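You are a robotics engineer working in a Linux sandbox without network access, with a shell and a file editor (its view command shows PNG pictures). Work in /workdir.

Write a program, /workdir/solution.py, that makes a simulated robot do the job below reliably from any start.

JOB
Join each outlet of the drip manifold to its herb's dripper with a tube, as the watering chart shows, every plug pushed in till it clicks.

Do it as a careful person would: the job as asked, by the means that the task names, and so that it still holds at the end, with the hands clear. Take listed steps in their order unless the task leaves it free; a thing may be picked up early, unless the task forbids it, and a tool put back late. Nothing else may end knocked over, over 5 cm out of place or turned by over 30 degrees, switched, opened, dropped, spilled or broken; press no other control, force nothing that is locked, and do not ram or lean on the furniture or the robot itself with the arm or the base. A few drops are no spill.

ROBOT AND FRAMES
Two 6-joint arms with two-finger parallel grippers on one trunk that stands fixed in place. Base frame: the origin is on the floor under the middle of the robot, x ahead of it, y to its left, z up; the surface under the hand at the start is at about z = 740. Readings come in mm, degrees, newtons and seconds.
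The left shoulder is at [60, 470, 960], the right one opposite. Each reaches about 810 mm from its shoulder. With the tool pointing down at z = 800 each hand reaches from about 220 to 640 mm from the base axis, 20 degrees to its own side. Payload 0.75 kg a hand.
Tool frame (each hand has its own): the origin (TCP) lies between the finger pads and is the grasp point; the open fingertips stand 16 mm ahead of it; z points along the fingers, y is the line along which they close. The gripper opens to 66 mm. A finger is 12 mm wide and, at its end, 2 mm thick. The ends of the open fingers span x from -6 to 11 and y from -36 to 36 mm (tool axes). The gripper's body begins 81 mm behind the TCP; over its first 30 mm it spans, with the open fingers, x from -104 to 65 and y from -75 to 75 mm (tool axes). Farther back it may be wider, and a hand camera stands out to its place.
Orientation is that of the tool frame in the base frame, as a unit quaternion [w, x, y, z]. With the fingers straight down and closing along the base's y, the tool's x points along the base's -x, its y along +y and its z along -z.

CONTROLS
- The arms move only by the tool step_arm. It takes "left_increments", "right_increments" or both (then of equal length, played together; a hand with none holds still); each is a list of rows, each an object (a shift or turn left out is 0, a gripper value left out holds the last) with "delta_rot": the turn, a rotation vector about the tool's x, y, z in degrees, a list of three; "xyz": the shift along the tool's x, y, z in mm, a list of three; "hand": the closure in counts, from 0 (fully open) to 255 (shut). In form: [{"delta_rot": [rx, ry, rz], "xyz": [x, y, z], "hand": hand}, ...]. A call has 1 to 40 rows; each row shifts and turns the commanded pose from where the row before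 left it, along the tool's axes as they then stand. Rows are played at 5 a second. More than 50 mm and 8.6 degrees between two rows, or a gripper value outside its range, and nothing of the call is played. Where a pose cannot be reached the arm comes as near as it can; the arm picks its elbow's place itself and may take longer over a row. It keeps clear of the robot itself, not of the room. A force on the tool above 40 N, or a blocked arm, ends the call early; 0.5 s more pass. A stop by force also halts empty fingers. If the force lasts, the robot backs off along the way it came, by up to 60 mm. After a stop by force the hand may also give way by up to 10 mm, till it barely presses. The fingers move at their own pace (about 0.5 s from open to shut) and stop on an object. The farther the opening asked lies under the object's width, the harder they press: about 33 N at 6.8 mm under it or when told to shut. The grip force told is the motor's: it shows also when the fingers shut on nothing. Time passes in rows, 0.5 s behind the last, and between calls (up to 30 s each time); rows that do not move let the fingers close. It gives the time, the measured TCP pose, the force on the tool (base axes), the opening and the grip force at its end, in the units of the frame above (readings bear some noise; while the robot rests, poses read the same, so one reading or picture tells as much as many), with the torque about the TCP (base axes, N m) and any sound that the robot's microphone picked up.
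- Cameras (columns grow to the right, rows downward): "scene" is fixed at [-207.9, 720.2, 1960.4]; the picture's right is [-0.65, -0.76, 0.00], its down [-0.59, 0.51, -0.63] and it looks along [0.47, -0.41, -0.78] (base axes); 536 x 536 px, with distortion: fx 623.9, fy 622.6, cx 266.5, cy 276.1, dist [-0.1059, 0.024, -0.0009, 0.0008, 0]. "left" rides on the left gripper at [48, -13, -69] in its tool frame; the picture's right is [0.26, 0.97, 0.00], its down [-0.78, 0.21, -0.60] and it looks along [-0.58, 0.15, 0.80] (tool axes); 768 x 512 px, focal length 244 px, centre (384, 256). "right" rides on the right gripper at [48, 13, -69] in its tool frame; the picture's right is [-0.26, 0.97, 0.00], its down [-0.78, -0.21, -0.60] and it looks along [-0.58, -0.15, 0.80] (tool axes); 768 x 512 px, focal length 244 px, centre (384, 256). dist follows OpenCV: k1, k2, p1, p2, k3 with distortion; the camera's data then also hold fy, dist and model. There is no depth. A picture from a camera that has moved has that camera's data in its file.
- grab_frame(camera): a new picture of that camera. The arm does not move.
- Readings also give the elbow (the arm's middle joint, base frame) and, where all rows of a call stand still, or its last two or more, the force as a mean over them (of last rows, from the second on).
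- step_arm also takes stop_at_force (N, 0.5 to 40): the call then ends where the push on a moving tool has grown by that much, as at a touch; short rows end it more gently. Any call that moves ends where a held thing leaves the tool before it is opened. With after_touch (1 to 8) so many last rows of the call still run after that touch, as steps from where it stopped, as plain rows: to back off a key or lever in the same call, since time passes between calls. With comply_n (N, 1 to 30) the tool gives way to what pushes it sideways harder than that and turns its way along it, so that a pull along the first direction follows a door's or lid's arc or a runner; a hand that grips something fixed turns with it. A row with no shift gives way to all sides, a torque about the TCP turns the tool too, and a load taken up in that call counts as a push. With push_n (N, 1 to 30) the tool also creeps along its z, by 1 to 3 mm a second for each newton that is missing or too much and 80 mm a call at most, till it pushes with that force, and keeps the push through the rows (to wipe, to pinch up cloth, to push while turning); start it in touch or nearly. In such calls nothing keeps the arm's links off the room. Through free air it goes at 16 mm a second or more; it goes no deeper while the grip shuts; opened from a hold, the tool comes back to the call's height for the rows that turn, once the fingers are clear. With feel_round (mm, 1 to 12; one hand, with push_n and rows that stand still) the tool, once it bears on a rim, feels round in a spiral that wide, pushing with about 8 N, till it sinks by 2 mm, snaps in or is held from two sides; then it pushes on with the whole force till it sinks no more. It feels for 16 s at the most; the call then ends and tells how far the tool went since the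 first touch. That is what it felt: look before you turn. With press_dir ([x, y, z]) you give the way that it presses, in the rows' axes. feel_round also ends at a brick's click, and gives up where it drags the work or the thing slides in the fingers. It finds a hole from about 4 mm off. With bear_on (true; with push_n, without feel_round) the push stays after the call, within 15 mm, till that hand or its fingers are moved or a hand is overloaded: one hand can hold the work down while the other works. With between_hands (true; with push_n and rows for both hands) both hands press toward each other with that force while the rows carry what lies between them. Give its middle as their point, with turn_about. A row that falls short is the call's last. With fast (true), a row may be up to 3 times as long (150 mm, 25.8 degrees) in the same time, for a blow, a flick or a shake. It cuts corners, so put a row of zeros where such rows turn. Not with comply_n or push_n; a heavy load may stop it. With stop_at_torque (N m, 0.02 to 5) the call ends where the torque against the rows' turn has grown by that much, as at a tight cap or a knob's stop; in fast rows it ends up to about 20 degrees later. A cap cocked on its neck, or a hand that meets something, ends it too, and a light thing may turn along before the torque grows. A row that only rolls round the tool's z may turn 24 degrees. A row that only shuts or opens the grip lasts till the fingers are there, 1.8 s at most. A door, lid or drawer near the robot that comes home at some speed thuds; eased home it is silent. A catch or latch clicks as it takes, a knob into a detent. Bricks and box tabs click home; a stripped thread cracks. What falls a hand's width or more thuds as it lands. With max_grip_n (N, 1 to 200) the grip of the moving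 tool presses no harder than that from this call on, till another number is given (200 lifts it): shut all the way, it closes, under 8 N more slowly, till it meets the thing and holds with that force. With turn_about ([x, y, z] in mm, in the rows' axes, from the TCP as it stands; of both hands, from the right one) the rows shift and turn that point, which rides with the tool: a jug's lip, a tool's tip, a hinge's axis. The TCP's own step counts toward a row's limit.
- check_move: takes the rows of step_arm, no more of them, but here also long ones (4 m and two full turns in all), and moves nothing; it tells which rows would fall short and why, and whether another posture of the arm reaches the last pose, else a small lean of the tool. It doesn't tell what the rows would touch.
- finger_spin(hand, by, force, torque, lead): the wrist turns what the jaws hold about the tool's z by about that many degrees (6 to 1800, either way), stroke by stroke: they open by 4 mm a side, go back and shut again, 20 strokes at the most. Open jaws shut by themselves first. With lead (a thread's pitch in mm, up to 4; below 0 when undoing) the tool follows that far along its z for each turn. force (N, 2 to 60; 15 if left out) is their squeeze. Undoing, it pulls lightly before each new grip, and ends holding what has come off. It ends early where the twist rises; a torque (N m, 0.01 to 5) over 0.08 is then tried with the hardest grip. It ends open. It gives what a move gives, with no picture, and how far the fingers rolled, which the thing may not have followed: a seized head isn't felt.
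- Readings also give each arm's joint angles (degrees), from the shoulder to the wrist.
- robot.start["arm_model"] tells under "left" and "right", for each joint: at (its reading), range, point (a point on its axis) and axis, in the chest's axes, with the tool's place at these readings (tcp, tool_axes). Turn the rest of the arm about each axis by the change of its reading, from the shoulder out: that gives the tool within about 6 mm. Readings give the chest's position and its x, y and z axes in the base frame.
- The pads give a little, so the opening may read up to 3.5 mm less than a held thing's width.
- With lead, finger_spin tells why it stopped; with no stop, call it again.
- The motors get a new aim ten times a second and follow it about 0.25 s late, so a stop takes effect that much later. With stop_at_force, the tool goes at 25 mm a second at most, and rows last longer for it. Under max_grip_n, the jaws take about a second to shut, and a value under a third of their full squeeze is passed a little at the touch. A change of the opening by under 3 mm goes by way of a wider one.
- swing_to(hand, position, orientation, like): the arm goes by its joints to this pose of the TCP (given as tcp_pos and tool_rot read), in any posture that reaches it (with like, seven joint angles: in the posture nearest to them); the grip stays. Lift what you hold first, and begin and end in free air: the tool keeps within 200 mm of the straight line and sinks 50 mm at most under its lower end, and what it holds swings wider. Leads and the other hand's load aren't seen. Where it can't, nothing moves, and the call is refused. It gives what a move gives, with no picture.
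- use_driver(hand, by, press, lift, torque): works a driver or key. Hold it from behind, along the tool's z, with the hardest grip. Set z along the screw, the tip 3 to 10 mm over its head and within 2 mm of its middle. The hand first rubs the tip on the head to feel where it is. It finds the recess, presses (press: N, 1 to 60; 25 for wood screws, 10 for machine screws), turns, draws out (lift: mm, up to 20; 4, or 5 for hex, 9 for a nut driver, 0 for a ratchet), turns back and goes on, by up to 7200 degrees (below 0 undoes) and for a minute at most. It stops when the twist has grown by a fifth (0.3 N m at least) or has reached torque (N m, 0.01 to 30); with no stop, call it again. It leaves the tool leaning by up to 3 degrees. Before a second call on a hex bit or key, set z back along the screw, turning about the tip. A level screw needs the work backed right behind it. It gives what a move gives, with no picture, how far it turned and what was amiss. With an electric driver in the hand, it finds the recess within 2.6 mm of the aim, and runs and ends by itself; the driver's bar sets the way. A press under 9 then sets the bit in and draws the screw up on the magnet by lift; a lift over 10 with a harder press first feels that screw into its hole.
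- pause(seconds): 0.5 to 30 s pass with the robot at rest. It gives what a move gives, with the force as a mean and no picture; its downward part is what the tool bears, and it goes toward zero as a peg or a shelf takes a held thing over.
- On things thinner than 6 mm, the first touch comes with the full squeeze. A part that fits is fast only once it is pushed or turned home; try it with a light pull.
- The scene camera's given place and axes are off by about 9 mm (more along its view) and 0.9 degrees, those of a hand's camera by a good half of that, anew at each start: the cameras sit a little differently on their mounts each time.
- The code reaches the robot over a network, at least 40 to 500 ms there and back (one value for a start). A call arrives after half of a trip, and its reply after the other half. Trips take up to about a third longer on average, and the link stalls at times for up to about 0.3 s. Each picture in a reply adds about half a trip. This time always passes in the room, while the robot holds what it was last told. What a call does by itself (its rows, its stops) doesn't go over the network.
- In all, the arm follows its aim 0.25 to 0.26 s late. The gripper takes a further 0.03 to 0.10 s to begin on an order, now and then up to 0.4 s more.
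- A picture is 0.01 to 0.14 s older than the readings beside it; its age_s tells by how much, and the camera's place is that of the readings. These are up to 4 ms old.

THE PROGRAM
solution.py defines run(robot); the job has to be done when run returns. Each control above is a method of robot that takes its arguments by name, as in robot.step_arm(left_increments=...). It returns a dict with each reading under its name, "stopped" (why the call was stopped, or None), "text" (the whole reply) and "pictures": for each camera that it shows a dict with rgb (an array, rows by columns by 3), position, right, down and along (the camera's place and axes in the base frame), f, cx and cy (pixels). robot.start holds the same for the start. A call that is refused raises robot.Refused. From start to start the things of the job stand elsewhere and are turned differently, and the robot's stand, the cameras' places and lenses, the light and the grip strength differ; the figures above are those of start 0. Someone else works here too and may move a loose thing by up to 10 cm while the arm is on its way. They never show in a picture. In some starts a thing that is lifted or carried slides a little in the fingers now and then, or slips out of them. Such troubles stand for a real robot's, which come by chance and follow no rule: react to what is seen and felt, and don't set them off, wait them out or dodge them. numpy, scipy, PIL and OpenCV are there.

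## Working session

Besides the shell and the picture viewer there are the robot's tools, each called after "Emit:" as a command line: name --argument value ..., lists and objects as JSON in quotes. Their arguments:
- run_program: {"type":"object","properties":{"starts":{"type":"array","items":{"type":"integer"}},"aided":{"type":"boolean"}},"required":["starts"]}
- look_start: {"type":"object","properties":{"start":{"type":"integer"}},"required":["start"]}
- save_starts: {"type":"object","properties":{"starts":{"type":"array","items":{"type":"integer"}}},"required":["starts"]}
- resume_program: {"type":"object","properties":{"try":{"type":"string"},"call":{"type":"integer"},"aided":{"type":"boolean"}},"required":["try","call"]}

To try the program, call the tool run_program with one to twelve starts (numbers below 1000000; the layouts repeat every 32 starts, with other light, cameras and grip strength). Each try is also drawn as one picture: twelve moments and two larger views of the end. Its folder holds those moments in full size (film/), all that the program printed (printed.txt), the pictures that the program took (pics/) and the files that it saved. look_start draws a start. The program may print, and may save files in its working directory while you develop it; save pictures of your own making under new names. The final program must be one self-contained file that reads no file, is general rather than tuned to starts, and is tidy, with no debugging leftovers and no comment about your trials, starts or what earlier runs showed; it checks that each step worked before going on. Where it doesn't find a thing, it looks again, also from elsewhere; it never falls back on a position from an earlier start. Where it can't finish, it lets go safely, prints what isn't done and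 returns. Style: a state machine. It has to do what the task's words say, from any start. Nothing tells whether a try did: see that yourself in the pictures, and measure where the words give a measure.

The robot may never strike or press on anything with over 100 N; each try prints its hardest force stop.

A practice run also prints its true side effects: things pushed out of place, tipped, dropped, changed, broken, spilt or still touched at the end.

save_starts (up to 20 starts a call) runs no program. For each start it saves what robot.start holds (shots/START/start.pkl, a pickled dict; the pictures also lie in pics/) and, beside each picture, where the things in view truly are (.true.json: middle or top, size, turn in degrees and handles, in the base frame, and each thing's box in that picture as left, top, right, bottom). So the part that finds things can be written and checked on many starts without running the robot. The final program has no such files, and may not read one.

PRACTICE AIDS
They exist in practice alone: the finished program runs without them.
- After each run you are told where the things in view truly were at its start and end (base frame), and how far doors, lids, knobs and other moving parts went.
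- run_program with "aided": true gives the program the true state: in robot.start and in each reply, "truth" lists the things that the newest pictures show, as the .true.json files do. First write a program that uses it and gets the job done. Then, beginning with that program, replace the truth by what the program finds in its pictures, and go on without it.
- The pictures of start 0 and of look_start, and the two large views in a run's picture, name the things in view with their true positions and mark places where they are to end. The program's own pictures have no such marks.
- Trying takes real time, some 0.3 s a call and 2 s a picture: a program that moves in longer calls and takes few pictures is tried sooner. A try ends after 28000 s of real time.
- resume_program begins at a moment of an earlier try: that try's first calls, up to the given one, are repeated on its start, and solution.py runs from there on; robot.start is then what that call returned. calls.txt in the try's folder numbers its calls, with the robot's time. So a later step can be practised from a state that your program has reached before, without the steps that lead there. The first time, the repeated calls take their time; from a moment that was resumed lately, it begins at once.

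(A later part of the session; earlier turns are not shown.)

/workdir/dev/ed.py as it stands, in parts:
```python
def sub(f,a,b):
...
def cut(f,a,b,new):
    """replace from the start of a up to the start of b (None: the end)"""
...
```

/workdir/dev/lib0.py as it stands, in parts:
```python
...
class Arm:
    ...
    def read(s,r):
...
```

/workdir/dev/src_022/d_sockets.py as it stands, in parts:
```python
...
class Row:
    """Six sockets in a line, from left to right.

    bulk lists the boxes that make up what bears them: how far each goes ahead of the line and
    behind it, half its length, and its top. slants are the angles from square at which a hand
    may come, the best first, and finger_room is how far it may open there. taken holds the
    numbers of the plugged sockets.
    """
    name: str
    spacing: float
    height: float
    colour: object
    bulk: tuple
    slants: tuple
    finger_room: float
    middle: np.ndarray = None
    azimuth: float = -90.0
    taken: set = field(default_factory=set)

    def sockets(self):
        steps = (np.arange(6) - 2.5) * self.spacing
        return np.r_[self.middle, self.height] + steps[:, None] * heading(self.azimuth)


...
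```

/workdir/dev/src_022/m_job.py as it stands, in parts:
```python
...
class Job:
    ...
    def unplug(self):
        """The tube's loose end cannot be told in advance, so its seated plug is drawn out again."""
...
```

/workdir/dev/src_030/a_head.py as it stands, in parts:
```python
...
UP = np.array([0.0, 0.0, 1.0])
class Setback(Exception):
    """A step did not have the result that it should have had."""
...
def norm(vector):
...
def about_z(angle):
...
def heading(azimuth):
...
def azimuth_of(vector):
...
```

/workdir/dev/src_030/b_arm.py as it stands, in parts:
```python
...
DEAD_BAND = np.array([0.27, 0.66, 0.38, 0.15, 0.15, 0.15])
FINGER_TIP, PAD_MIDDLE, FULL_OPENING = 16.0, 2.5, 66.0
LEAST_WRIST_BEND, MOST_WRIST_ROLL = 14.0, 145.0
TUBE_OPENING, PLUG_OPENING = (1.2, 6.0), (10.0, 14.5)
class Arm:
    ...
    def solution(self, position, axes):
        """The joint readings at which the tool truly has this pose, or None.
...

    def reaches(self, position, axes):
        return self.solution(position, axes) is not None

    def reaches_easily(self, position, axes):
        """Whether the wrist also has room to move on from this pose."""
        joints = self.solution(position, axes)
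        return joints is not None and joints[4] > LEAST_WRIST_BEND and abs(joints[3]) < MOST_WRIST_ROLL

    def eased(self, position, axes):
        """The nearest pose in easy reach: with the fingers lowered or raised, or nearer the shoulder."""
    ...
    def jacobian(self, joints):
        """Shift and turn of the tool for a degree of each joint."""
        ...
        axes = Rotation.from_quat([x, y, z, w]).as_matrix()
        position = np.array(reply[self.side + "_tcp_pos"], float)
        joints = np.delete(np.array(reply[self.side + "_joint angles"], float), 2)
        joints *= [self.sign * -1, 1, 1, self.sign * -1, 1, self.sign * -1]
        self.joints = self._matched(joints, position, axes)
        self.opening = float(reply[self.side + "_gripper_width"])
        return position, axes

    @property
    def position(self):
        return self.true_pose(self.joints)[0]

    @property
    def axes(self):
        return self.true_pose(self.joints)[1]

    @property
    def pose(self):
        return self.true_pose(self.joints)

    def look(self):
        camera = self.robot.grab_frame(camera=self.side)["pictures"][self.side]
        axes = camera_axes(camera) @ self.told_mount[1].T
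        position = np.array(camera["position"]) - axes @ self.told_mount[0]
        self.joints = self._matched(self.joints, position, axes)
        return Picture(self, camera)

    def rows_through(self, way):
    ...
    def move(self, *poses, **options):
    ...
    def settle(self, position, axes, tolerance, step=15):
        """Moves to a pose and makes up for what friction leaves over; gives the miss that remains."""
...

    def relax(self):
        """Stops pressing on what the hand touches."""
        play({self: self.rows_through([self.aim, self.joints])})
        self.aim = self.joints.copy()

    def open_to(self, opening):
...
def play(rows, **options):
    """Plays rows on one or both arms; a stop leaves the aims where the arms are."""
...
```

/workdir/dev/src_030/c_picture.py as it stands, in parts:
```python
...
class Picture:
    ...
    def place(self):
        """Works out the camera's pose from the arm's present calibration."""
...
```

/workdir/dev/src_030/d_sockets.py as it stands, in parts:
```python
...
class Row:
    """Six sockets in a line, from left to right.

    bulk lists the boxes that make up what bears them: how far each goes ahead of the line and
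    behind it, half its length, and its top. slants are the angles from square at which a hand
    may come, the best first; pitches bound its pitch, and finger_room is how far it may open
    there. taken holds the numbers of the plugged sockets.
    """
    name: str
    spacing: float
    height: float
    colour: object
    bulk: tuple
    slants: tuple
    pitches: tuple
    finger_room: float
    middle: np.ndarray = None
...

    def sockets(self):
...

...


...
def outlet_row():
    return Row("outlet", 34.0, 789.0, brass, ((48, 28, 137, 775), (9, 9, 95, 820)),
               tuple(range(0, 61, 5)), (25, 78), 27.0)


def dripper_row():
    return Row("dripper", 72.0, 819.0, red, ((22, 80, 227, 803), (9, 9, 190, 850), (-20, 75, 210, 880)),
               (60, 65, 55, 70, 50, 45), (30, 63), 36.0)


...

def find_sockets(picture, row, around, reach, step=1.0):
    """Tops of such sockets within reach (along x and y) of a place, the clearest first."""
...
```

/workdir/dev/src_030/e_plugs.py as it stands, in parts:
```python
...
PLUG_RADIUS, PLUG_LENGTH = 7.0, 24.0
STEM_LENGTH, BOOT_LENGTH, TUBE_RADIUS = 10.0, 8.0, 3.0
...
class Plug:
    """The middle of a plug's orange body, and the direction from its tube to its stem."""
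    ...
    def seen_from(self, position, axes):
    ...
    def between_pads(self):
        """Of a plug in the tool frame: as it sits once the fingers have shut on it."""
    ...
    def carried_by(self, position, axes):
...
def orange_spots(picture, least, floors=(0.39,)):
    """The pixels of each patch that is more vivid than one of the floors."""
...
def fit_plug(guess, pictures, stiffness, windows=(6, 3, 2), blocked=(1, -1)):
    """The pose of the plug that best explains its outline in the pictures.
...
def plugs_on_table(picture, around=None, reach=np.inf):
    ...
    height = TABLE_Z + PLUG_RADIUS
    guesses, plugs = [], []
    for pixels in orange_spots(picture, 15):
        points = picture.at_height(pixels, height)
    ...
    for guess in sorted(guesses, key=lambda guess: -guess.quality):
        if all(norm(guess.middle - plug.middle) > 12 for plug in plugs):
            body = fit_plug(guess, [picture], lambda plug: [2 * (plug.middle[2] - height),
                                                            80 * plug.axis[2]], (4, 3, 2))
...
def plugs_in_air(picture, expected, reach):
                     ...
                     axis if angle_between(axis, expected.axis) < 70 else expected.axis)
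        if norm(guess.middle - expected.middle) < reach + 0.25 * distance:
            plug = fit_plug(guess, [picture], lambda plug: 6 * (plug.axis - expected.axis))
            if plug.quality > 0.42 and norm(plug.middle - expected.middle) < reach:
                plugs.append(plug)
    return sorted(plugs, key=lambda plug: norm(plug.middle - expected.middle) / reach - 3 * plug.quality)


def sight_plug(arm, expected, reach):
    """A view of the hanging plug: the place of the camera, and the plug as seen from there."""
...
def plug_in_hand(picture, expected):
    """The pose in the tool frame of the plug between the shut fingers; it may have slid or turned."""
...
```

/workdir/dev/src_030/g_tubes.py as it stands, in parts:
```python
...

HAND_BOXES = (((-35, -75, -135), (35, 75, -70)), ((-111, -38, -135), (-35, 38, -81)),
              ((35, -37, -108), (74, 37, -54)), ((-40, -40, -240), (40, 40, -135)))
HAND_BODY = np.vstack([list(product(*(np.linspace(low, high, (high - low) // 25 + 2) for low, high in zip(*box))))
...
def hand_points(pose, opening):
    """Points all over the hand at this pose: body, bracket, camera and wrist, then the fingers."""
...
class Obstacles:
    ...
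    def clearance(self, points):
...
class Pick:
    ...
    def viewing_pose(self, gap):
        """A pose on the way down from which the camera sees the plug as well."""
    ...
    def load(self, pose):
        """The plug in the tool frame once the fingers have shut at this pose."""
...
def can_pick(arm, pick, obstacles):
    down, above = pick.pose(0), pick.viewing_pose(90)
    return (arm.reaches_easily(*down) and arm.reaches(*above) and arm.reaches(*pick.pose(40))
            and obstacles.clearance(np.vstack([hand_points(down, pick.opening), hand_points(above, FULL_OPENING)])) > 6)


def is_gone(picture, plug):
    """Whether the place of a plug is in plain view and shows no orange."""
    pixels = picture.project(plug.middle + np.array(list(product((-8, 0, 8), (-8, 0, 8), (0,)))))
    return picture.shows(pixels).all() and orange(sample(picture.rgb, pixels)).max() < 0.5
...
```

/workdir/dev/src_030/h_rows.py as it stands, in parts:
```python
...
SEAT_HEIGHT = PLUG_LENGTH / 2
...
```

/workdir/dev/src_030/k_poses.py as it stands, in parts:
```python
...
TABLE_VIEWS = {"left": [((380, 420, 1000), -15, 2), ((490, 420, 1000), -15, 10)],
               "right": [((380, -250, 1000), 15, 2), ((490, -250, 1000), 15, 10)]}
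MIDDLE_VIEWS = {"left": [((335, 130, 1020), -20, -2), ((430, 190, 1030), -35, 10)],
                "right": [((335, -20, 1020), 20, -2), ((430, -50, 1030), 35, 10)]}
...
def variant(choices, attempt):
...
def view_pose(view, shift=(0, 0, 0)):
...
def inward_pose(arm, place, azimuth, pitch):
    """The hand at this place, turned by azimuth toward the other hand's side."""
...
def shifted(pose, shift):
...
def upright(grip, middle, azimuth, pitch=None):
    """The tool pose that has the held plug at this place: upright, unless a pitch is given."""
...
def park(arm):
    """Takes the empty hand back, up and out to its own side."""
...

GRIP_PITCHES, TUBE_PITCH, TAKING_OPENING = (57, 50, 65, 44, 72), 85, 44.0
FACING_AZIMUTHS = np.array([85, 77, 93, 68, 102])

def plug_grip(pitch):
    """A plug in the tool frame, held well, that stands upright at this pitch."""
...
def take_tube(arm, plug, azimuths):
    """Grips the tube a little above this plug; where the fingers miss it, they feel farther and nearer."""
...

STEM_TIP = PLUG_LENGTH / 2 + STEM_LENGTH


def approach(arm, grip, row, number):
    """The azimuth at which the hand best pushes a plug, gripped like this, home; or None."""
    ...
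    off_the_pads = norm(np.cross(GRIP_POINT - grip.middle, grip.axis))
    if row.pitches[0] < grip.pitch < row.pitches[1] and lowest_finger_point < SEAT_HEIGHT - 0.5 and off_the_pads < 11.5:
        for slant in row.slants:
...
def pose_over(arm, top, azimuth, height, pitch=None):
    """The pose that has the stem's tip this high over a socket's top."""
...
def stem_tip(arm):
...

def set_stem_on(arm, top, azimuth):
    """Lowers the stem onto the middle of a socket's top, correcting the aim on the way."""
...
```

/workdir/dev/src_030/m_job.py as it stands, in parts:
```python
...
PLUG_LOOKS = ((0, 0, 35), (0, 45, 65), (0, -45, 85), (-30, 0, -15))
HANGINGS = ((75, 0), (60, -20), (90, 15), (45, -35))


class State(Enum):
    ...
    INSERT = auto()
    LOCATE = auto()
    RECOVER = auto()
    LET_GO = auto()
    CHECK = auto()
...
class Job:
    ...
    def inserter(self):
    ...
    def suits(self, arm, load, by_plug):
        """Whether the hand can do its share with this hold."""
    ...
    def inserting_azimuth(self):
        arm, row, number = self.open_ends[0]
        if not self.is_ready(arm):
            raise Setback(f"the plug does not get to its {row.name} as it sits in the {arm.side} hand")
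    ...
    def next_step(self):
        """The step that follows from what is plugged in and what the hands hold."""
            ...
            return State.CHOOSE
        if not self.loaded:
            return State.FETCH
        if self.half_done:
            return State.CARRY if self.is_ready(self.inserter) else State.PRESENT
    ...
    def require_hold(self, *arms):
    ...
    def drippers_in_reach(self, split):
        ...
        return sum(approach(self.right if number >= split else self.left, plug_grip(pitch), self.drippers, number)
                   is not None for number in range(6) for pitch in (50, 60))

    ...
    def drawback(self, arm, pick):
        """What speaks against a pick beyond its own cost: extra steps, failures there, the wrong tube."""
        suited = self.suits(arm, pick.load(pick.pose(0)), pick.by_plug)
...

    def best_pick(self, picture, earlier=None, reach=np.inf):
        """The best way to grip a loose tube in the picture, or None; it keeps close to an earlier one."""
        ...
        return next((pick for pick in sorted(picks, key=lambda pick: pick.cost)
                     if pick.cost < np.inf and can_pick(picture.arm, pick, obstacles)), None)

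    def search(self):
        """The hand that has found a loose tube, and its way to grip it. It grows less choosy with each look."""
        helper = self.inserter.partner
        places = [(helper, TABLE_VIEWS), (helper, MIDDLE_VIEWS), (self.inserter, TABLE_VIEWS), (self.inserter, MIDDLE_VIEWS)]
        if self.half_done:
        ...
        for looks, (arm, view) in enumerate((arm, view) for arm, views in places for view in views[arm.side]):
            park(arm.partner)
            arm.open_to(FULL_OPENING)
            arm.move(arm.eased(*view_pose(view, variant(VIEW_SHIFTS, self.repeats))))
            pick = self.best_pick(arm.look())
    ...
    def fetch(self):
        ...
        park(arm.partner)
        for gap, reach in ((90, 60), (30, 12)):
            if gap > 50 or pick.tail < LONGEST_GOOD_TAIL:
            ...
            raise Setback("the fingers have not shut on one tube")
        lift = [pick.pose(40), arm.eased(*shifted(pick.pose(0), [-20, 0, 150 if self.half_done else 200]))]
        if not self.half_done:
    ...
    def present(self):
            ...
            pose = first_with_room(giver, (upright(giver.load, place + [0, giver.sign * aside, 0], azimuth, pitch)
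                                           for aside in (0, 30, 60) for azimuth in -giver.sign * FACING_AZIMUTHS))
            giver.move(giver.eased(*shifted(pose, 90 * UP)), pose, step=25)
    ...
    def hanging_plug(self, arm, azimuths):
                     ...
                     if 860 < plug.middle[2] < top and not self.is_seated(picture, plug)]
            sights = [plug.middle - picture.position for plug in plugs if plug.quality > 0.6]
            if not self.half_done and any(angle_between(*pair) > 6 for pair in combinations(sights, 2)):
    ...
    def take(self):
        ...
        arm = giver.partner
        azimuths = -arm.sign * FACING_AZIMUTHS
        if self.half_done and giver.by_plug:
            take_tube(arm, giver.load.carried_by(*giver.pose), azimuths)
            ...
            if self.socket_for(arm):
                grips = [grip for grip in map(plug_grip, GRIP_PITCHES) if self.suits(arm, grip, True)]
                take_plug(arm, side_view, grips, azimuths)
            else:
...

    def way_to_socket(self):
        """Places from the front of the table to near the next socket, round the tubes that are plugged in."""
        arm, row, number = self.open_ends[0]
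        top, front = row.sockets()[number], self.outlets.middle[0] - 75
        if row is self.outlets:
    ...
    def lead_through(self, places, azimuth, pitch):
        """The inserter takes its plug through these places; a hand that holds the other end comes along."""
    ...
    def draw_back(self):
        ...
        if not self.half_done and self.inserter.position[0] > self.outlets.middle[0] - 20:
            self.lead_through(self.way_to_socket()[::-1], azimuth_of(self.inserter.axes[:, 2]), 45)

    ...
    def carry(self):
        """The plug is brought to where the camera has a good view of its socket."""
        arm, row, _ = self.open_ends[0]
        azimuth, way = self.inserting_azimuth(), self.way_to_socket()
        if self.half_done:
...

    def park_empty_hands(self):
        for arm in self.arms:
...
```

```bash
cd /workdir/runs; for r in 011_start0 012_start0; do grep -B14 -A6 "heard: pop" $r/out.txt | cut -c1-170 | sed -E 's/ +/ /g'; echo ....; done | head -50; grep -B12 -A10 "heard: pop" 022_start3/out.txt | cut -c1-170| sed -E 's/ +/ /g'; echo; grep -B8 -A8 "heard: pop" 029_start20/out.txt | cut -c1-170| sed -E 's/ +/ /g'; grep -n -i -A22 'def unplug' 022_start3/solution.py | head -40
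```

```text
 tip [ 0.8 -0.5 -11.1]
l t=122 p=[434.6 151.2 811.2] lag=[-0.47, -1.86, 0.5, -0.47, 0.14, 0.37] F=[ 7.2 -4.1 -0.4] w=12.6 q=[ -53. 31. 116. 107. 35. -132.] 
 tip [ 0.2 -0.4 -11. ]
l t=123 p=[433.8 151.2 811.2] lag=[-0.48, -2.14, 0.57, -0.08, 0.45, 0.04] F=[ 5.9 -6.5 -2.1] w=12.6 q=[ -53. 31. 116. 106. 35. -131.] 
 tip [ -0.8 -0.3 -11. ]
l t=124 p=[432.9 151.2 811.5] lag=[-0.49, -2.41, 0.55, -0.13, 0.68, 0.15] F=[ 5.2 -5.5 -3.3] w=12.6 q=[ -53. 31. 116. 106. 35. -130.] 
 tip [ -1.7 -0.3 -10.7]
l t=125 p=[431. 151.8 811.8] lag=[-0.31, -2.63, 0.35, 0.02, 0.57, 0.18] F=[ 5.9 -5.5 -5.6] w=12.6 q=[ -53. 30. 117. 105. 35. -130.] 
 tip [ -3.6 0.3 -10.4]
l t=126 p=[430.4 151.7 812.9] lag=[-0.29, -2.83, 0.29, -0.18, 0.64, 0.42] F=[ 4.6 -6.2 -5.6] w=12.6 q=[ -53. 30. 117. 104. 35. -129.] 
 tip [-4.3 0.2 -9.3]
l t=127 p=[429.6 152. 815.1] lag=[-0.24, -2.83, 0.22, 0.24, 0.71, 0.1] F=[ 2.2 -2. -3.5] w=12.6 q=[ -53. 30. 117. 103. 34. -128.] 
 tip [-5.1 0.5 -7.2]
l t=128 p=[431.1 150.5 827.1] lag=[-0.21, -1.75, 0.11, 0.22, 0.46, 0.06] F=[ 1.9 -2. -3. ] w=12.6 q=[ -53. 28. 117. 103. 34. -127.] 
 >> ['heard: pop']
 tip [-3.4 -1.1 4.9]
snap 2 left
 truth [([433.0, 152.0, 816.0], -102.0, 3), ([486.0, 123.0, 759.0], -110.0, 28)]
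....
l t=184 p=[431.7 152. 811.4] lag=[0.54, 2.05, -0.32, 0.22, -0.48, -0.46] F=[-12.5 7.2 14.7] w=12.6 q=[ -53. 30. 116. 105. 35. -131.] 
 >> ['heard: snap']
# push [ -3.3 0.4 -10.1] [-12.5 7.2 14.7]
snap 8 left
 truth [([433.0, 154.0, 801.0], -102.0, 9), ([487.0, 129.0, 755.0], -108.0, 47)]
l t=187 p=[425. 151.7 835.5] lag=[0.88, -1.86, 0.23, 0.52, 0.09, -0.16] F=[ 3.2 -7.6 -15.3] w=12.6 q=[ -54. 26. 116. 92. 33. -117.] 
snap 9 left
 truth [([426.0, 154.0, 825.0], -103.0, 11), ([485.0, 126.0, 758.0], -110.0, 34)]
# pt [7.3 2.4 7.5]
#### offset (0, 2)
l t=188 p=[426.7 150.8 839.1] lag=[1.11, -1.79, -0.03, 0.41, 0.23, 0.02] F=[ 3.9 -7.7 -14.6] w=12.6 q=[ -53. 25. 117. 95. 32. -118.] 
l t=189 p=[430.5 151. 848.2] lag=[1.49, -1.65, -1.17, 0.34, 1.06, 0.02] F=[ 1.2 -3.8 -15.8] w=12.6 q=[ -53. 24. 117. 95. 32. -117.] 
l t=191 p=[437. 160.1 824.7] lag=[-0.37, 0.34, -0.73, 0.78, 0.02, -0.77] F=[-2. 3.3 -5.9] w=12.6 q=[ -52. 28. 117. 100. 33. -124.] 
l t=192 p=[439.7 158.1 824.6] lag=[-0.98, 0.28, -0.63, 0.84, -0.43, -0.45] F=[-0.9 1.3 0. ] w=12.6 q=[ -51. 28. 117. 102. 32. -124.] 
 >> ['heard: pop']
l t=193 p=[432.1 143.7 823.8] lag=[-0.09, 0.31, -0.23, -0.06, -0.22, -0.39] F=[-0.9 0.1 -1. ] w=12.6 q=[ -52. 28. 116. 103. 29. -124.] 
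l t=194 p=[435. 151.1 824.9] lag=[-0.1, 0.31, -0.03, 0.05, 0.32, -0.61] F=[ 0.3 1.5 -1.4] w=12.6 q=[ -52. 28. 116. 100. 31. -124.] 
l t=195 p=[435.9 154.3 825.1] lag=[-0.09, 0.28, 0.02, 0.57, 0.02, -0.76] F=[ 0.1 1.2 -2.6] w=12.6 q=[ -52. 28. 116. 99. 32. -124.] 
# before [0.3 3. 3.7]
l t=197 p=[437.1 152.7 823. ] lag=[-0.08, 1.26, -0.03, 0.45, 0.1, -0.85] F=[-0.4 1.6 2.4] w=12.6 q=[ -52. 28. 116. 101. 32. -127.] 
# touch [1.6 1.3 1.6] [-0.4 1.6 2.4]
....
367 t=560 l1 [ 333 348 1030] F=[ 0 0 -1] w=35.9
368 t=561 r1 [ 337 -255 1031] F=[0 0 0] w=35.5
== UNPLUG call 368 outlet 0 real 2029
369 t=562 l1 [ 334 348 1030] F=[ 0 0 -2] w=35.9
370 t=568 l26 [517 165 856] F=[-3 1 2] w=35.9
371 PIC 111 left
 plugs_in_air [540.7 128.7 830.7] [ -9 11 -99] q=0.67 exp [540.4 128.1 831. ] [ 0 0 -100] q=1.00
372 t=570 l5 [536 129 845] F=[-3 3 0] w=35.9
 settled [-1.1 -0.4 -1.7]
373 t=570 l1 [538 129 845] F=[-5 3 3] w=12.9
374 PIC 112 left
 plug_in_hand [ 4.1 1.1 14.8] pitch 52 q=0.67 exp [7.1 1.1 9.7] pitch 50 q=1.00
375 t=574 l12 [535 128 875] F=[ 1 0 -3] w=12.9 heard: pop
376 t=576 l8 [ 514 162 1031] F=[ 0 -1 -3] w=12.9
== PRESENT call 376 outlet 0 real 2074
377 t=579 l11 [ 299 30 1194] F=[-2 6 -5] w=12.9
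== TAKE call 377 outlet 0 real 2089
378 t=580 r1 [ 337 -255 1031] F=[-1 -1 0] w=65.5
379 t=588 r40 [ 365 -141 965] F=[-4 -1 0] w=65.5
380 t=589 r1 [ 368 -133 962] F=[-4 -2 0] w=65.5
381 PIC 113 right (296, 26, 1182, 20) (295, -32, 1007, 56)
 plugs_in_air exp [354.1 -4.4 935. ] [ 0 0 -100] q=1.00
382 t=591

638 t=988 l4 [534 189 856] F=[1 0 1] w=12.8
639 t=989 l2 [534 189 850] F=[1 0 2] w=12.8
640 t=991 l3 [532 190 845] F=[-2 3 6] w=12.8
 set_stem_on False [ 2.2 -0.6 -1. ] clicked False
641 t=998 l8 [531 192 835] F=[-3 2 1] w=12.8 the left tool went since the first touch: [-1.4, 2.5, -9.8] heard: snap stopped in row 8 (left hand): it sank and bears aga
 PUSH l d 15 snap before [ 2.2 -0.6 -1. ] after [ 0.6 0.3 -10.5] [ 1.7 0.2 10.4] 53 az -58
642 t=999 l1 [530 192 834] F=[-2 1 -1] w=35.8
643 t=1001 l5 [510 225 845] F=[ 4 -2 -3] w=35.8
644 t=1002 l2 [474 266 883] F=[ 3 -2 -2] w=35.8 heard: pop
== PRESENT call 644 outlet 3 real 1956
645 t=1007 r18 [372 137 970] F=[1 1 2] w=3.8
== TAKE call 645 outlet 3 real 1968
646 t=1008 l1 [482 284 886] F=[ 4 -1 -2] w=65.9
647 t=1010 l5 [325 254 950] F=[ 4 0 -1] w=65.9
648 PIC 162 left (363, 145, 907, 6)
 plugs_in_air [367.1 143.3 908.4] [ -9 0 -100] q=0.81; [367.2 143.1 908.4] [ -10 0 -100] q=0.81; [389.7 131. 846. ] [ 24 -16 -96] q=0.64 exp [364.3 145.1 905. 
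649 t=1012 l4 [336 199 910] F=[-2 2 1] w=65.9
1553:    def unplug(self):
1554-        """The tube's loose end cannot be told in advance, so its seated plug is drawn out again."""
1555-        arm = self.inserter
1556-        row, number = self.plugged[0]
1557-        grip, azimuth = approach(arm, [ideal_grip(pitch) for pitch in GRIP_PITCHES], row, number)
1558-        seated = Plug(row.sockets()[number] + SEAT_HEIGHT * UP, -UP)
1559-        arm.open_to(row.finger_room)
1560-        front = seated.middle + 12 * UP - 40 * heading(azimuth)
1561-        places = self.way_to(arm, row, number, azimuth, arm.position)[:-1] + [front + 40 * UP - 30 * heading(azimuth)]
1562-        arm.move(*(upright(grip, place, azimuth) for place in places + [front]), step=25)
1563-        picture = arm.look()
1564-        found = plugs_in_air(picture, seated, 25)
1565-        if not found:
1566-            row.taken.discard(number)
1567-            raise Setback(f"there is no plug in {row.name} {number + 1}")
1568-        arm.settle(*upright(grip, seated.middle, azimuth), tolerance=2.5, step=10)
1569-        expected = seated.seen_from(*arm.pose)
1570-        arm.open_to(0)
1571-        arm.load, arm.by_plug = plug_in_hand(arm.look(), expected), True
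1572-        self.require_hold(arm)
1573-        row.taken.discard(number)
1574-        arm.move(shifted(arm.pose, 35 * UP), step=4)
1575-        arm.move(first_reachable(arm, (upright(grip, seated.middle + 190 * UP - back * heading(azimuth), azimuth, 15)
```

```bash
cd /workdir/runs; grep -c "== UNPLUG" 02[0-9]_start*/out.txt | grep -v ':0'; for f in $(grep -l "== UNPLUG" 02*/out.txt); do echo "## $f"; awk '/^== UNPLUG/{f=1;print;next} /^==/{if(f)print; f=0} f' $f | grep -v plugs_in_air | sed -E 's/ +/ /g' | cut -c1-150; done | head -90; cat 022_start3/printed.txt | head -30; ls 022_start3; cat ../dev/moved.py
```

```text
022_start0/out.txt:1
022_start3/out.txt:1
022_start5/out.txt:1
## 022_start0/out.txt
== UNPLUG call 111 outlet 5 real 465
112 t=174 r1 [ 335 -247 1031] F=[3 2 1] w=35.5
113 t=180 r23 [525 4 855] F=[-4 -3 1] w=35.5
114 PIC 37 right
115 t=182 r5 [548 36 847] F=[-6 -5 1] w=35.5
 settled [ 1.5 -0.3 -1.6]
116 t=183 r1 [548 36 847] F=[-5 -3 0] w=12.6
117 PIC 38 right
 plug_in_hand [ 5.3 -0.5 14.3] pitch 55 q=0.61 exp [7.7 1.5 9.1] pitch 50 q=1.00
118 t=187 r13 [545 34 849] F=[ 15 12 -14] w=12.6
119 t=188 r8 [536 27 849] F=[-1 0 2] w=12.9 stops so far: 1, the hardest at 40 N stopped in row 4 (right hand): the force on the tool passed its limit
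!! UNPLUG: a move was stopped: stopped in row 4 (right hand): the force on the tool passed its limit at 40 N (the readings are from after the stop); t
!! Not done: outlet 1 is not joined to its dripper.
!! Not done: outlet 2 is not joined to its dripper.
!! Not done: outlet 3 is not joined to its dripper.
!! Not done: outlet 4 is not joined to its dripper.
!! Not done: outlet 5 is not joined to its dripper.
!! Not done: outlet 6 is not joined to its dripper.
## 022_start3/out.txt
== UNPLUG call 368 outlet 0 real 2029
369 t=562 l1 [ 334 348 1030] F=[ 0 0 -2] w=35.9
370 t=568 l26 [517 165 856] F=[-3 1 2] w=35.9
371 PIC 111 left
372 t=570 l5 [536 129 845] F=[-3 3 0] w=35.9
 settled [-1.1 -0.4 -1.7]
373 t=570 l1 [538 129 845] F=[-5 3 3] w=12.9
374 PIC 112 left
 plug_in_hand [ 4.1 1.1 14.8] pitch 52 q=0.67 exp [7.1 1.1 9.7] pitch 50 q=1.00
375 t=574 l12 [535 128 875] F=[ 1 0 -3] w=12.9 heard: pop
376 t=576 l8 [ 514 162 1031] F=[ 0 -1 -3] w=12.9
== PRESENT call 376 outlet 0 real 2074
## 022_start5/out.txt
== UNPLUG call 147 outlet 2 real 679
148 t=219 r1 [ 347 -253 1043] F=[2 0 0] w=35.7
149 t=224 r22 [475 -12 852] F=[-3 -3 3] w=35.7
150 PIC 45 right
151 t=226 r5 [498 26 842] F=[-5 -4 1] w=35.7
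 settled [-0.2 0.4 -1.7]
152 t=227 r1 [498 26 842] F=[-3 -5 3] w=12.8
153 PIC 46 right
 plug_in_hand [ 7.3 -0.6 12.3] pitch 50 q=0.75 exp [ 7.4 -0.4 9.3] pitch 49 q=1.00
154 t=230 r13 [497 23 844] F=[ 10 9 -16] w=12.8
155 t=231 r9 [495 18 845] F=[2 0 1] w=12.8 stops so far: 1, the hardest at 40 N stopped in row 4 (right hand): the force on the tool passed its limit 
!! UNPLUG: a move was stopped: stopped in row 4 (right hand): the force on the tool passed its limit at 40 N (the readings are from after the stop); t
== RECOVER call 155 outlet 2 real 724
[60] push  [1.1, 1.4, -5.2] None
[61 t=79] INSERT: the plug has not clicked
[68] push  [-1.2, -2.3, -7.9] snap
[94] push  [1.8, -4.3, -12.4] snap
[131] push  [-1.0, -2.3, -10.3] None
[132 t=196] INSERT: the plug has not clicked
[135 t=198] INSERT: the plug is not clearly seen between the fingers
[142] push  [2.5, -0.4, -7.6] None
[143 t=215] INSERT: the plug has not clicked
[146 t=217] INSERT: the right arm does not reach dripper 5
[149] heard thud
[191] push  [-0.3, -2.5, -11.7] snap
[217] push  [1.9, -1.4, -9.1] snap
[254] push  [-0.1, -2.4, -9.5] snap
[280] push  [3.4, -0.2, -6.8] snap
[318] push  [0.6, -1.8, -7.2] snap
[344] push  [-13.5, -3.5, -17.8] None
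[345 t=520] INSERT: the plug has not clicked
[353] push  [-11.7, -3.1, -9.2] None
[354 t=540] INSERT: the plug has not clicked
[358 t=544] INSERT: the outlets are not clearly in sight
[362 t=547] INSERT: the outlets are not clearly in sight
[375] heard pop
[386 t=594] TAKE: the hanging plug is not seen
[398 t=612] TAKE: the hanging plug is not seen
[398 t=612] Not done: outlet 1 is not joined to its dripper.
[398 t=612] Not done: outlet 2 is not joined to its dripper.
[398 t=612] Not done: outlet 4 is not joined to its dripper.
taken [2, 4, 5] [3, 4, 5] calls 398 pics 119 t 612 real 2186
calls.txt
film
film.png
log.pkl
out.txt
pics
printed.txt
solution.py
import pickle,glob,sys,numpy as np
for f in sorted(glob.glob(f'/workdir/runs/{sys.argv[1]}_start*/log.pkl')):
    L,S=pickle.load(open(f,'rb')); known=[]; name=f.split('/')[-2]
    for i,d in enumerate(L):
        for t in d['truth'] or []:
            if t['name']=='tube plug' and t['centre'][2]<752:
                c=np.array(t['centre']); gap=min([np.linalg.norm(c-k) for k in known],default=0)
                if gap>20 and i>12: print(name,i,d['call'],S[max(k for k in S if k<d['call'])][0],c,round(gap))
                known.append(c)
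```

```bash
cd /workdir/dev; cat ed.py; cat > e10.py <<'E'
exec(open('ed.py').read())
# ---- arm
sub('b_arm','LEAST_WRIST_BEND, MOST_WRIST_ROLL = 14.0, 145.0','LEAST_ELBOW_BEND, LEAST_WRIST_BEND, MOST_WRIST_ROLL = 38.0, 14.0, 145.0')
sub('b_arm','''        """Whether the wrist also has room to move on from this pose."""
        joints = self.solution(position, axes)
        return joints is not None and joints[4] > LEAST_WRIST_BEND and abs(joints[3]) < MOST_WRIST_ROLL
''','''        """Whether the elbow and the wrist also have room to move on from this pose."""
        joints = self.solution(position, axes)
        return (joints is not None and joints[2] > LEAST_ELBOW_BEND and joints[4] > LEAST_WRIST_BEND
                and abs(joints[3]) < MOST_WRIST_ROLL)
''')
sub('b_arm','''    def reaches(self, position, axes):
        return self.solution(position, axes) is not None

''','')
sub('b_arm','''    def relax(self):''','''    def sinking(self):
        """How the tool shifts for each mm that the shoulder alone lowers it."""
        shift = self.jacobian(self.joints)[:3, 1]
        return shift / -shift[2]

    def bear_down(self, rest, depth, wiggle=0.0):
        """Aims the tool this far under its place at the joint readings rest, or above it if negative.

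        Only the shoulder is led on. That way the soft arm bears straight down, with about a newton
        for each mm that it is held back. A wiggle of the other large joints frees what sticks.
        """
        aim = rest.copy()
        aim[1] += np.sign(depth) * DEAD_BAND[1] - depth / self.jacobian(rest)[2, 1]
        way = list(np.linspace(self.aim, aim, int(abs(aim[1] - self.aim[1]) / 0.4) + 2))
        if wiggle:
            way += [aim + wiggle * np.array([x, 0, y, 0, 0, 0]) for x, y, _ in map(heading, range(0, 720, 60))]
        self.aim = aim
        play({self: self.rows_through(way + [aim])})

    def relax(self):''')
# ---- hand model, picks
sub('g_tubes','''((-111, -38, -135), (-35, 38, -81)),
              ((35, -37, -108), (74, 37, -54))''','''((-108, -28, -135), (-35, 28, -81)),
              ((35, -30, -100), (68, 30, -55))''')
sub('g_tubes','''    down, above = pick.pose(0), pick.viewing_pose(90)
    return (arm.reaches_easily(*down) and arm.reaches(*above) and arm.reaches(*pick.pose(40))
            and obstacles.clearance(np.vstack([hand_points(down, pick.opening), hand_points(above, FULL_OPENING)])) > 6)
''','''    down, above = pick.pose(-3), pick.viewing_pose(90)
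    if not all(arm.reaches_easily(*pose) for pose in (down, pick.pose(40))):
        return False
    return obstacles.clearance(np.vstack([hand_points(down, pick.opening), hand_points(above, FULL_OPENING)])) > 4
''')
sub('g_tubes','product((-8, 0, 8), (-8, 0, 8), (0,))','product((-16, -8, 0, 8, 16), (-16, -8, 0, 8, 16), (0,))')
# ---- rows: one range of pitches
sub('d_sockets','''the best first; pitches bound its pitch, and finger_room is how far it may open
    there. taken''','''the best first, and finger_room is how far it may open there.
    taken''')
sub('d_sockets','    pitches: tuple\n','')
sub('d_sockets','(25, 78), 27.0','27.0'); sub('d_sockets','(30, 63), 36.0','36.0')
# ---- seeing a plug before other orange
sub('e_plugs','''    plugs = []
    for pixels in orange_spots(picture, 60, (0.39, 0.6)):''','''    guesses = [expected]
    for pixels in orange_spots(picture, 60, (0.39, 0.6)):''')
cut('e_plugs','''        if norm(guess.middle - expected.middle) < reach + 0.25 * distance:''','''def sight_plug''','''        if norm(guess.middle - expected.middle) < reach + 0.25 * distance:
            guesses.append(guess)
    plugs = [fit_plug(guess, [picture], lambda plug: 6 * (plug.axis - expected.axis)) for guess in guesses]
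    return sorted((plug for plug in plugs if plug.quality > 0.42 and norm(plug.middle - expected.middle) < reach),
                  key=lambda plug: norm(plug.middle - expected.middle) / reach - 3 * plug.quality)


''')
# ---- poses
sub('k_poses','''GRIP_PITCHES, TUBE_PITCH, TAKING_OPENING = (57, 50, 65, 44, 72), 85, 44.0''','''GRIP_PITCHES, TUBE_PITCH, TAKING_OPENING = (47, 53, 59, 65, 71), 85, 44.0''')
sub('k_poses','''STEM_TIP = PLUG_LENGTH / 2 + STEM_LENGTH
''','''STEM_TIP, HOVER = PLUG_LENGTH / 2 + STEM_LENGTH, 2.5
PECKS = ((0, 0, 0), (0, 0, 0), (1.6, 0, 0), (-1.6, 0, 0), (0, 1.6, 0), (0, -1.6, 0))
PUSHES = ((14, 0), (20, 0), (26, 0), (26, 0.8), (34, 0.8))
''')
sub('k_poses','if row.pitches[0] < grip.pitch < row.pitches[1] and lowest','if 28 < grip.pitch < 78 and lowest')
cut('k_poses','def set_stem_on','@@END@@','''def hover_over(arm, point, azimuth):
    """Brings the stem's tip to rest where the shoulder can lower it onto this point.

    The joints move in small jerks, so that can take several tries.
    """
    for height, tolerance in ((11, 0), (6, 0), *((HOVER, miss) for miss in (1, 1, 1.2, 1.2, 1.5, 1.5, 2.5))):
        slope = arm.sinking() * [1, 1, 0]
        arm.move(pose_over(arm, point - (HOVER + 0.5) * slope, azimuth, height), step=6)
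        tip = stem_tip(arm) - point
        if norm((tip + (tip[2] + 0.5) * slope)[:2]) < tolerance:
            return
    raise Setback("the plug does not come to rest over its socket")


def touch_down(arm, point, azimuth):
    """Sets the stem lightly on this point; gives the joint readings and the height that it came from."""
    hover_over(arm, point, azimuth)
    rest, height = arm.joints.copy(), stem_tip(arm)[2] - point[2]
    arm.bear_down(rest, height + 6)
    return rest, height


def push_home(arm, top, azimuth):
    """Taps on the socket till the stem sinks into its hole, then pushes ever harder till the plug clicks."""
    arm.clicked = False
    for peck in PECKS:
        rest, height = touch_down(arm, top + about_z(azimuth) @ peck, azimuth)
        if stem_tip(arm)[2] < top[2] - 2:
            break
        arm.relax()
    for depth, wiggle in PUSHES:
        tip = stem_tip(arm) - top
        if not arm.clicked and norm(tip[:2]) < 6 and -14 < tip[2] < -2:
            arm.bear_down(rest, height + depth, wiggle)
    arm.relax()
    if not arm.clicked:
        arm.load.quality = 0
        pull_up(arm)
        raise Setback("the plug has not clicked")


def pull_up(arm):
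    """Draws the held plug up out of its socket, pulling ever harder; tells whether it has come."""
    rest, level = arm.joints.copy(), arm.position[2]
    for depth, wiggle in ((14, 0), (18, 0.8), (26, 0.8)):
        arm.bear_down(rest, -depth, wiggle)
        if arm.position[2] > level + 11:
            arm.move((arm.position + 15 * UP, arm.axes), step=10)
            return True
    arm.relax()
    return False
''')
# ---- job
sub('m_job','''HANGINGS = ((75, 0), (60, -20), (90, 15), (45, -35))
''','''HANGINGS = ((75, 0), (60, -20), (90, 15), (45, -35))
APPROACHES = ((70, 25), (35, 80), (90, 45), (10, 55))
''')
sub('m_job','    LOCATE = auto()\n','    LOCATE = auto()\n    UNPLUG = auto()\n')
cut('m_job','''    @property
    def open_ends''','''    @property
    def half_done''','''    @property
    def ends(self):
        """Hand, row and number for each of the tube's sockets, in the order of work."""
        dripper = self.links[self.outlet]
        return ((self.right if dripper >= self.split else self.left, self.drippers, dripper),
                (self.left, self.outlets, self.outlet))

    @property
    def open_ends(self):
        return [(arm, row, number) for arm, row, number in self.ends if number not in row.taken]

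''')
sub('m_job','''        if not self.loaded:
            return State.FETCH
''','''        if not self.loaded:
            return State.UNPLUG if self.half_done else State.FETCH
''')
sub('m_job','for pitch in (50, 60))','for pitch in (57, 67))')
cut('m_job','''        """What speaks against a pick''','''    def best_pick''','''        """What speaks against a pick beyond its own cost: extra steps, failures there, a long reach."""
        suited = self.suits(arm, pick.load(pick.pose(0)), pick.by_plug)
        failures = sum(norm(pick.point - point) < 20 for point in self.failed_picks)
        return 2 * (not suited) + 2.5 * failures + max(pick.point[0] - 400, 0) / 400

''')
sub('m_job','''                     if pick.cost < np.inf and can_pick(picture.arm, pick, obstacles)), None)''','''                     if can_pick(picture.arm, pick, obstacles)), None)''')
cut('m_job','''        helper = self.inserter.partner
        places''','''            park(arm.partner)
            arm.open_to(FULL_OPENING)
            arm.move(arm.eased(*view_pose(view, variant''','''        places = [(arm, view) for arm in (self.inserter.partner, self.inserter)
                  for view in TABLE_VIEWS[arm.side] + MIDDLE_VIEWS[arm.side]]
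        found = []
        for looks, (arm, view) in enumerate(places):
''')
sub('m_job','((90, 60), (30, 12))','((90, 60), (30, 22))')
cut('m_job','''        lift = [pick.pose(40)''','''        self.require_hold(arm)
        self.failed_picks.pop()''','''        arm.move(pick.pose(40), arm.eased(*shifted(pick.pose(0), [-20, 0, 200])),
                 inward_pose(arm, (330, pick.point[1], 1170), 25, 10 if pick.by_plug else 30), step=30)
''')
sub('m_job','for plug in plugs if plug.quality > 0.6]','for plug in plugs\n                      if plug.quality > 0.7 and plug.axis[2] < -0.65]')
cut('m_job','''        azimuths = -arm.sign * FACING_AZIMUTHS
        if self.half_done and giver.by_plug''','''            arm.open_to(FULL_OPENING)
            plug = self.hanging_plug''','''        ahead, aside = (85, 70) if self.half_done else variant(APPROACHES, self.repeats)
        azimuths, sides = (-arm.sign * (azimuth + LEEWAY) for azimuth in (ahead, aside))
        if self.half_done and giver.by_plug:
            take_tube(arm, giver.load.carried_by(*giver.pose), azimuths)
        else:
''')
sub('m_job','-giver.sign * FACING_AZIMUTHS','-giver.sign * (85 + LEEWAY)')
sub('k_poses','FACING_AZIMUTHS = np.array([85, 77, 93, 68, 102])','LEEWAY = np.array([0, -8, 8, -17, 17])')
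sub('m_job','''                grips = [grip for grip in map(plug_grip, GRIP_PITCHES) if self.suits(arm, grip, True)]
''','''                best = 58 if self.half_done else 70 if self.repeats else 64
                grips = map(plug_grip, sorted(GRIP_PITCHES, key=lambda pitch: abs(pitch - best)))
                grips = [grip for grip in grips if self.suits(arm, grip, True)]
''')
sub('m_job','''    def way_to_socket(self):
        """Places from the front of the table to near the next socket, round the tubes that are plugged in."""
        arm, row, number = self.open_ends[0]
''','''    def way_to_socket(self, arm, row, number):
        """Places from the front of the table to near a socket, round the tubes that are plugged in."""
''')
sub('m_job','self.lead_through(self.way_to_socket()[::-1], azimuth_of(self.inserter.axes[:, 2]), 45)','''way = self.way_to_socket(*self.open_ends[0])
            self.lead_through(way[::-1], azimuth_of(self.inserter.axes[:, 2]), 45)''')
sub('m_job','''        arm, row, _ = self.open_ends[0]
        azimuth, way = self.inserting_azimuth(), self.way_to_socket()''','''        arm, row, number = self.open_ends[0]
        azimuth, way = self.inserting_azimuth(), self.way_to_socket(arm, row, number)''')
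sub('m_job','''    def park_empty_hands(self):''','''    def unplug(self):
        """The loose end of a half-plugged tube may lie out of reach, so the tube is taken by its other plug."""
        arm, row, number = next(end for end in self.ends if end not in self.open_ends)
        seated = Plug(row.sockets()[number] + SEAT_HEIGHT * UP, -UP)
        grip = plug_grip(variant((59, 53, 65, 47), self.repeats))
        azimuth = approach(arm, grip, row, number)
        if azimuth is None:
            raise Setback(f"the {arm.side} hand does not get at {row.name} {number + 1}")
        park(arm.partner)
        arm.open_to(row.finger_room)
        way = self.way_to_socket(arm, row, number)[:-1] + [seated.middle + rise * UP - back * heading(azimuth)
                                                           for rise, back in ((50, 75), (12, 40))]
        arm.move(*(arm.eased(*upright(grip, place, azimuth, 45 if place[2] > 850 + 60 else None)) for place in way), step=25)
        seen = sight_plug(arm, seated, 25)[1]
        seated.middle[:2] = seen.middle[:2]
        arm.settle(*upright(grip, seated.middle, azimuth), tolerance=2, step=10)
        expected = seated.seen_from(*arm.pose).between_pads()
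        arm.open_to(0)
        arm.relax()
        arm.load, arm.by_plug = replace(expected, quality=0), True
        if not (arm.holds and pull_up(arm) and arm.holds):
            arm.load = None
            raise Setback("the plug does not come out")
        row.taken.discard(number)
        arm.move(*(arm.eased(*upright(grip, seated.middle + rise * UP - back * heading(azimuth), azimuth, pitch))
                   for rise, back, pitch in ((150, 10, 50), (330, 60, 35))), step=20)
        self.require_hold(arm)
        arm.load = plug_in_hand(arm.look(), arm.load)
        self.repeats = 0
        return self.next_step()

    def park_empty_hands(self):''')
E
python e10.py; sed -n '/^def push_home/,$p' src/k_poses.py | tail -22
```

```text
def sub(f,a,b):
    f='/workdir/dev/src/'+f; s=open(f).read(); assert s.count(a)==1,(f,a,s.count(a)); open(f,'w').write(s.replace(a,b))
def cut(f,a,b,new):
    """replace from the start of a up to the start of b (None: the end)"""
    f='/workdir/dev/src/'+f; s=open(f).read(); assert s.count(a)==1,(f,a,s.count(a)); i=s.index(a); j=len(s) if b is None else s.index(b,i+1); open(f,'w').write(s[:i]+new+s[j:])
def push_home(arm, top, azimuth):
    """Feels the stem into the socket's hole and pushes till the plug clicks.

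    A stem that sticks in the hole gets harder pushes. They are aimed a little inward, since the
    soft arm also pushes outward when told to push down.
    """
    arm.clicked = False
    set_stem_on(arm, top, azimuth)
    play({arm: [{}] * 8}, press_dir=(arm.axes.T @ -UP).tolist(), push_n=15, feel_round=6)
    for depth in (22, 36):
        tip = stem_tip(arm) - top
        if not arm.clicked and norm(tip[:2]) < 7.5 and -14 < tip[2] < -4:
            step = depth / 5 * arm.axes.T @ unit(0.4 * unit((arm.shoulder - top) * [1, 1, 0]) - UP)
            play({arm: [{"xyz": (way * step).tolist()} for way in [1] * 5 + [0] * 4 + [-1] * 5]})
    if not arm.clicked:
        arm.load.quality = 0
        arm.move(shifted(arm.pose, (top[2] + 25 - stem_tip(arm)[2]) * UP), step=8)
        raise Setback("the plug has not clicked")Traceback (most recent call last):
  File "/workdir/dev/e10.py", line 3, in <module>
    sub('b_arm','LEAST_WRIST_BEND, MOST_WRIST_ROLL = 14.0, 145.0','LEAST_ELBOW_BEND, LEAST_WRIST_BEND, MOST_WRIST_ROLL = 38.0, 14.0, 145.0')
    ~~~^^^^^^^^^^^^^^^^^^^^^^^^^^^^^^^^^^^^^^^^^^^^^^^^^^^^^^^^^^^^^^^^^^^^^^^^^^^^^^^^^^^^^^^^^^^^^^^^^^^^^^^^^^^^^^^^^^^^^^^^^^^^^^^^^^^^^
  File "<string>", line 2, in sub
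FileNotFoundError: [Errno 2] No such file or directory: '/workdir/dev/src/b_arm'
```

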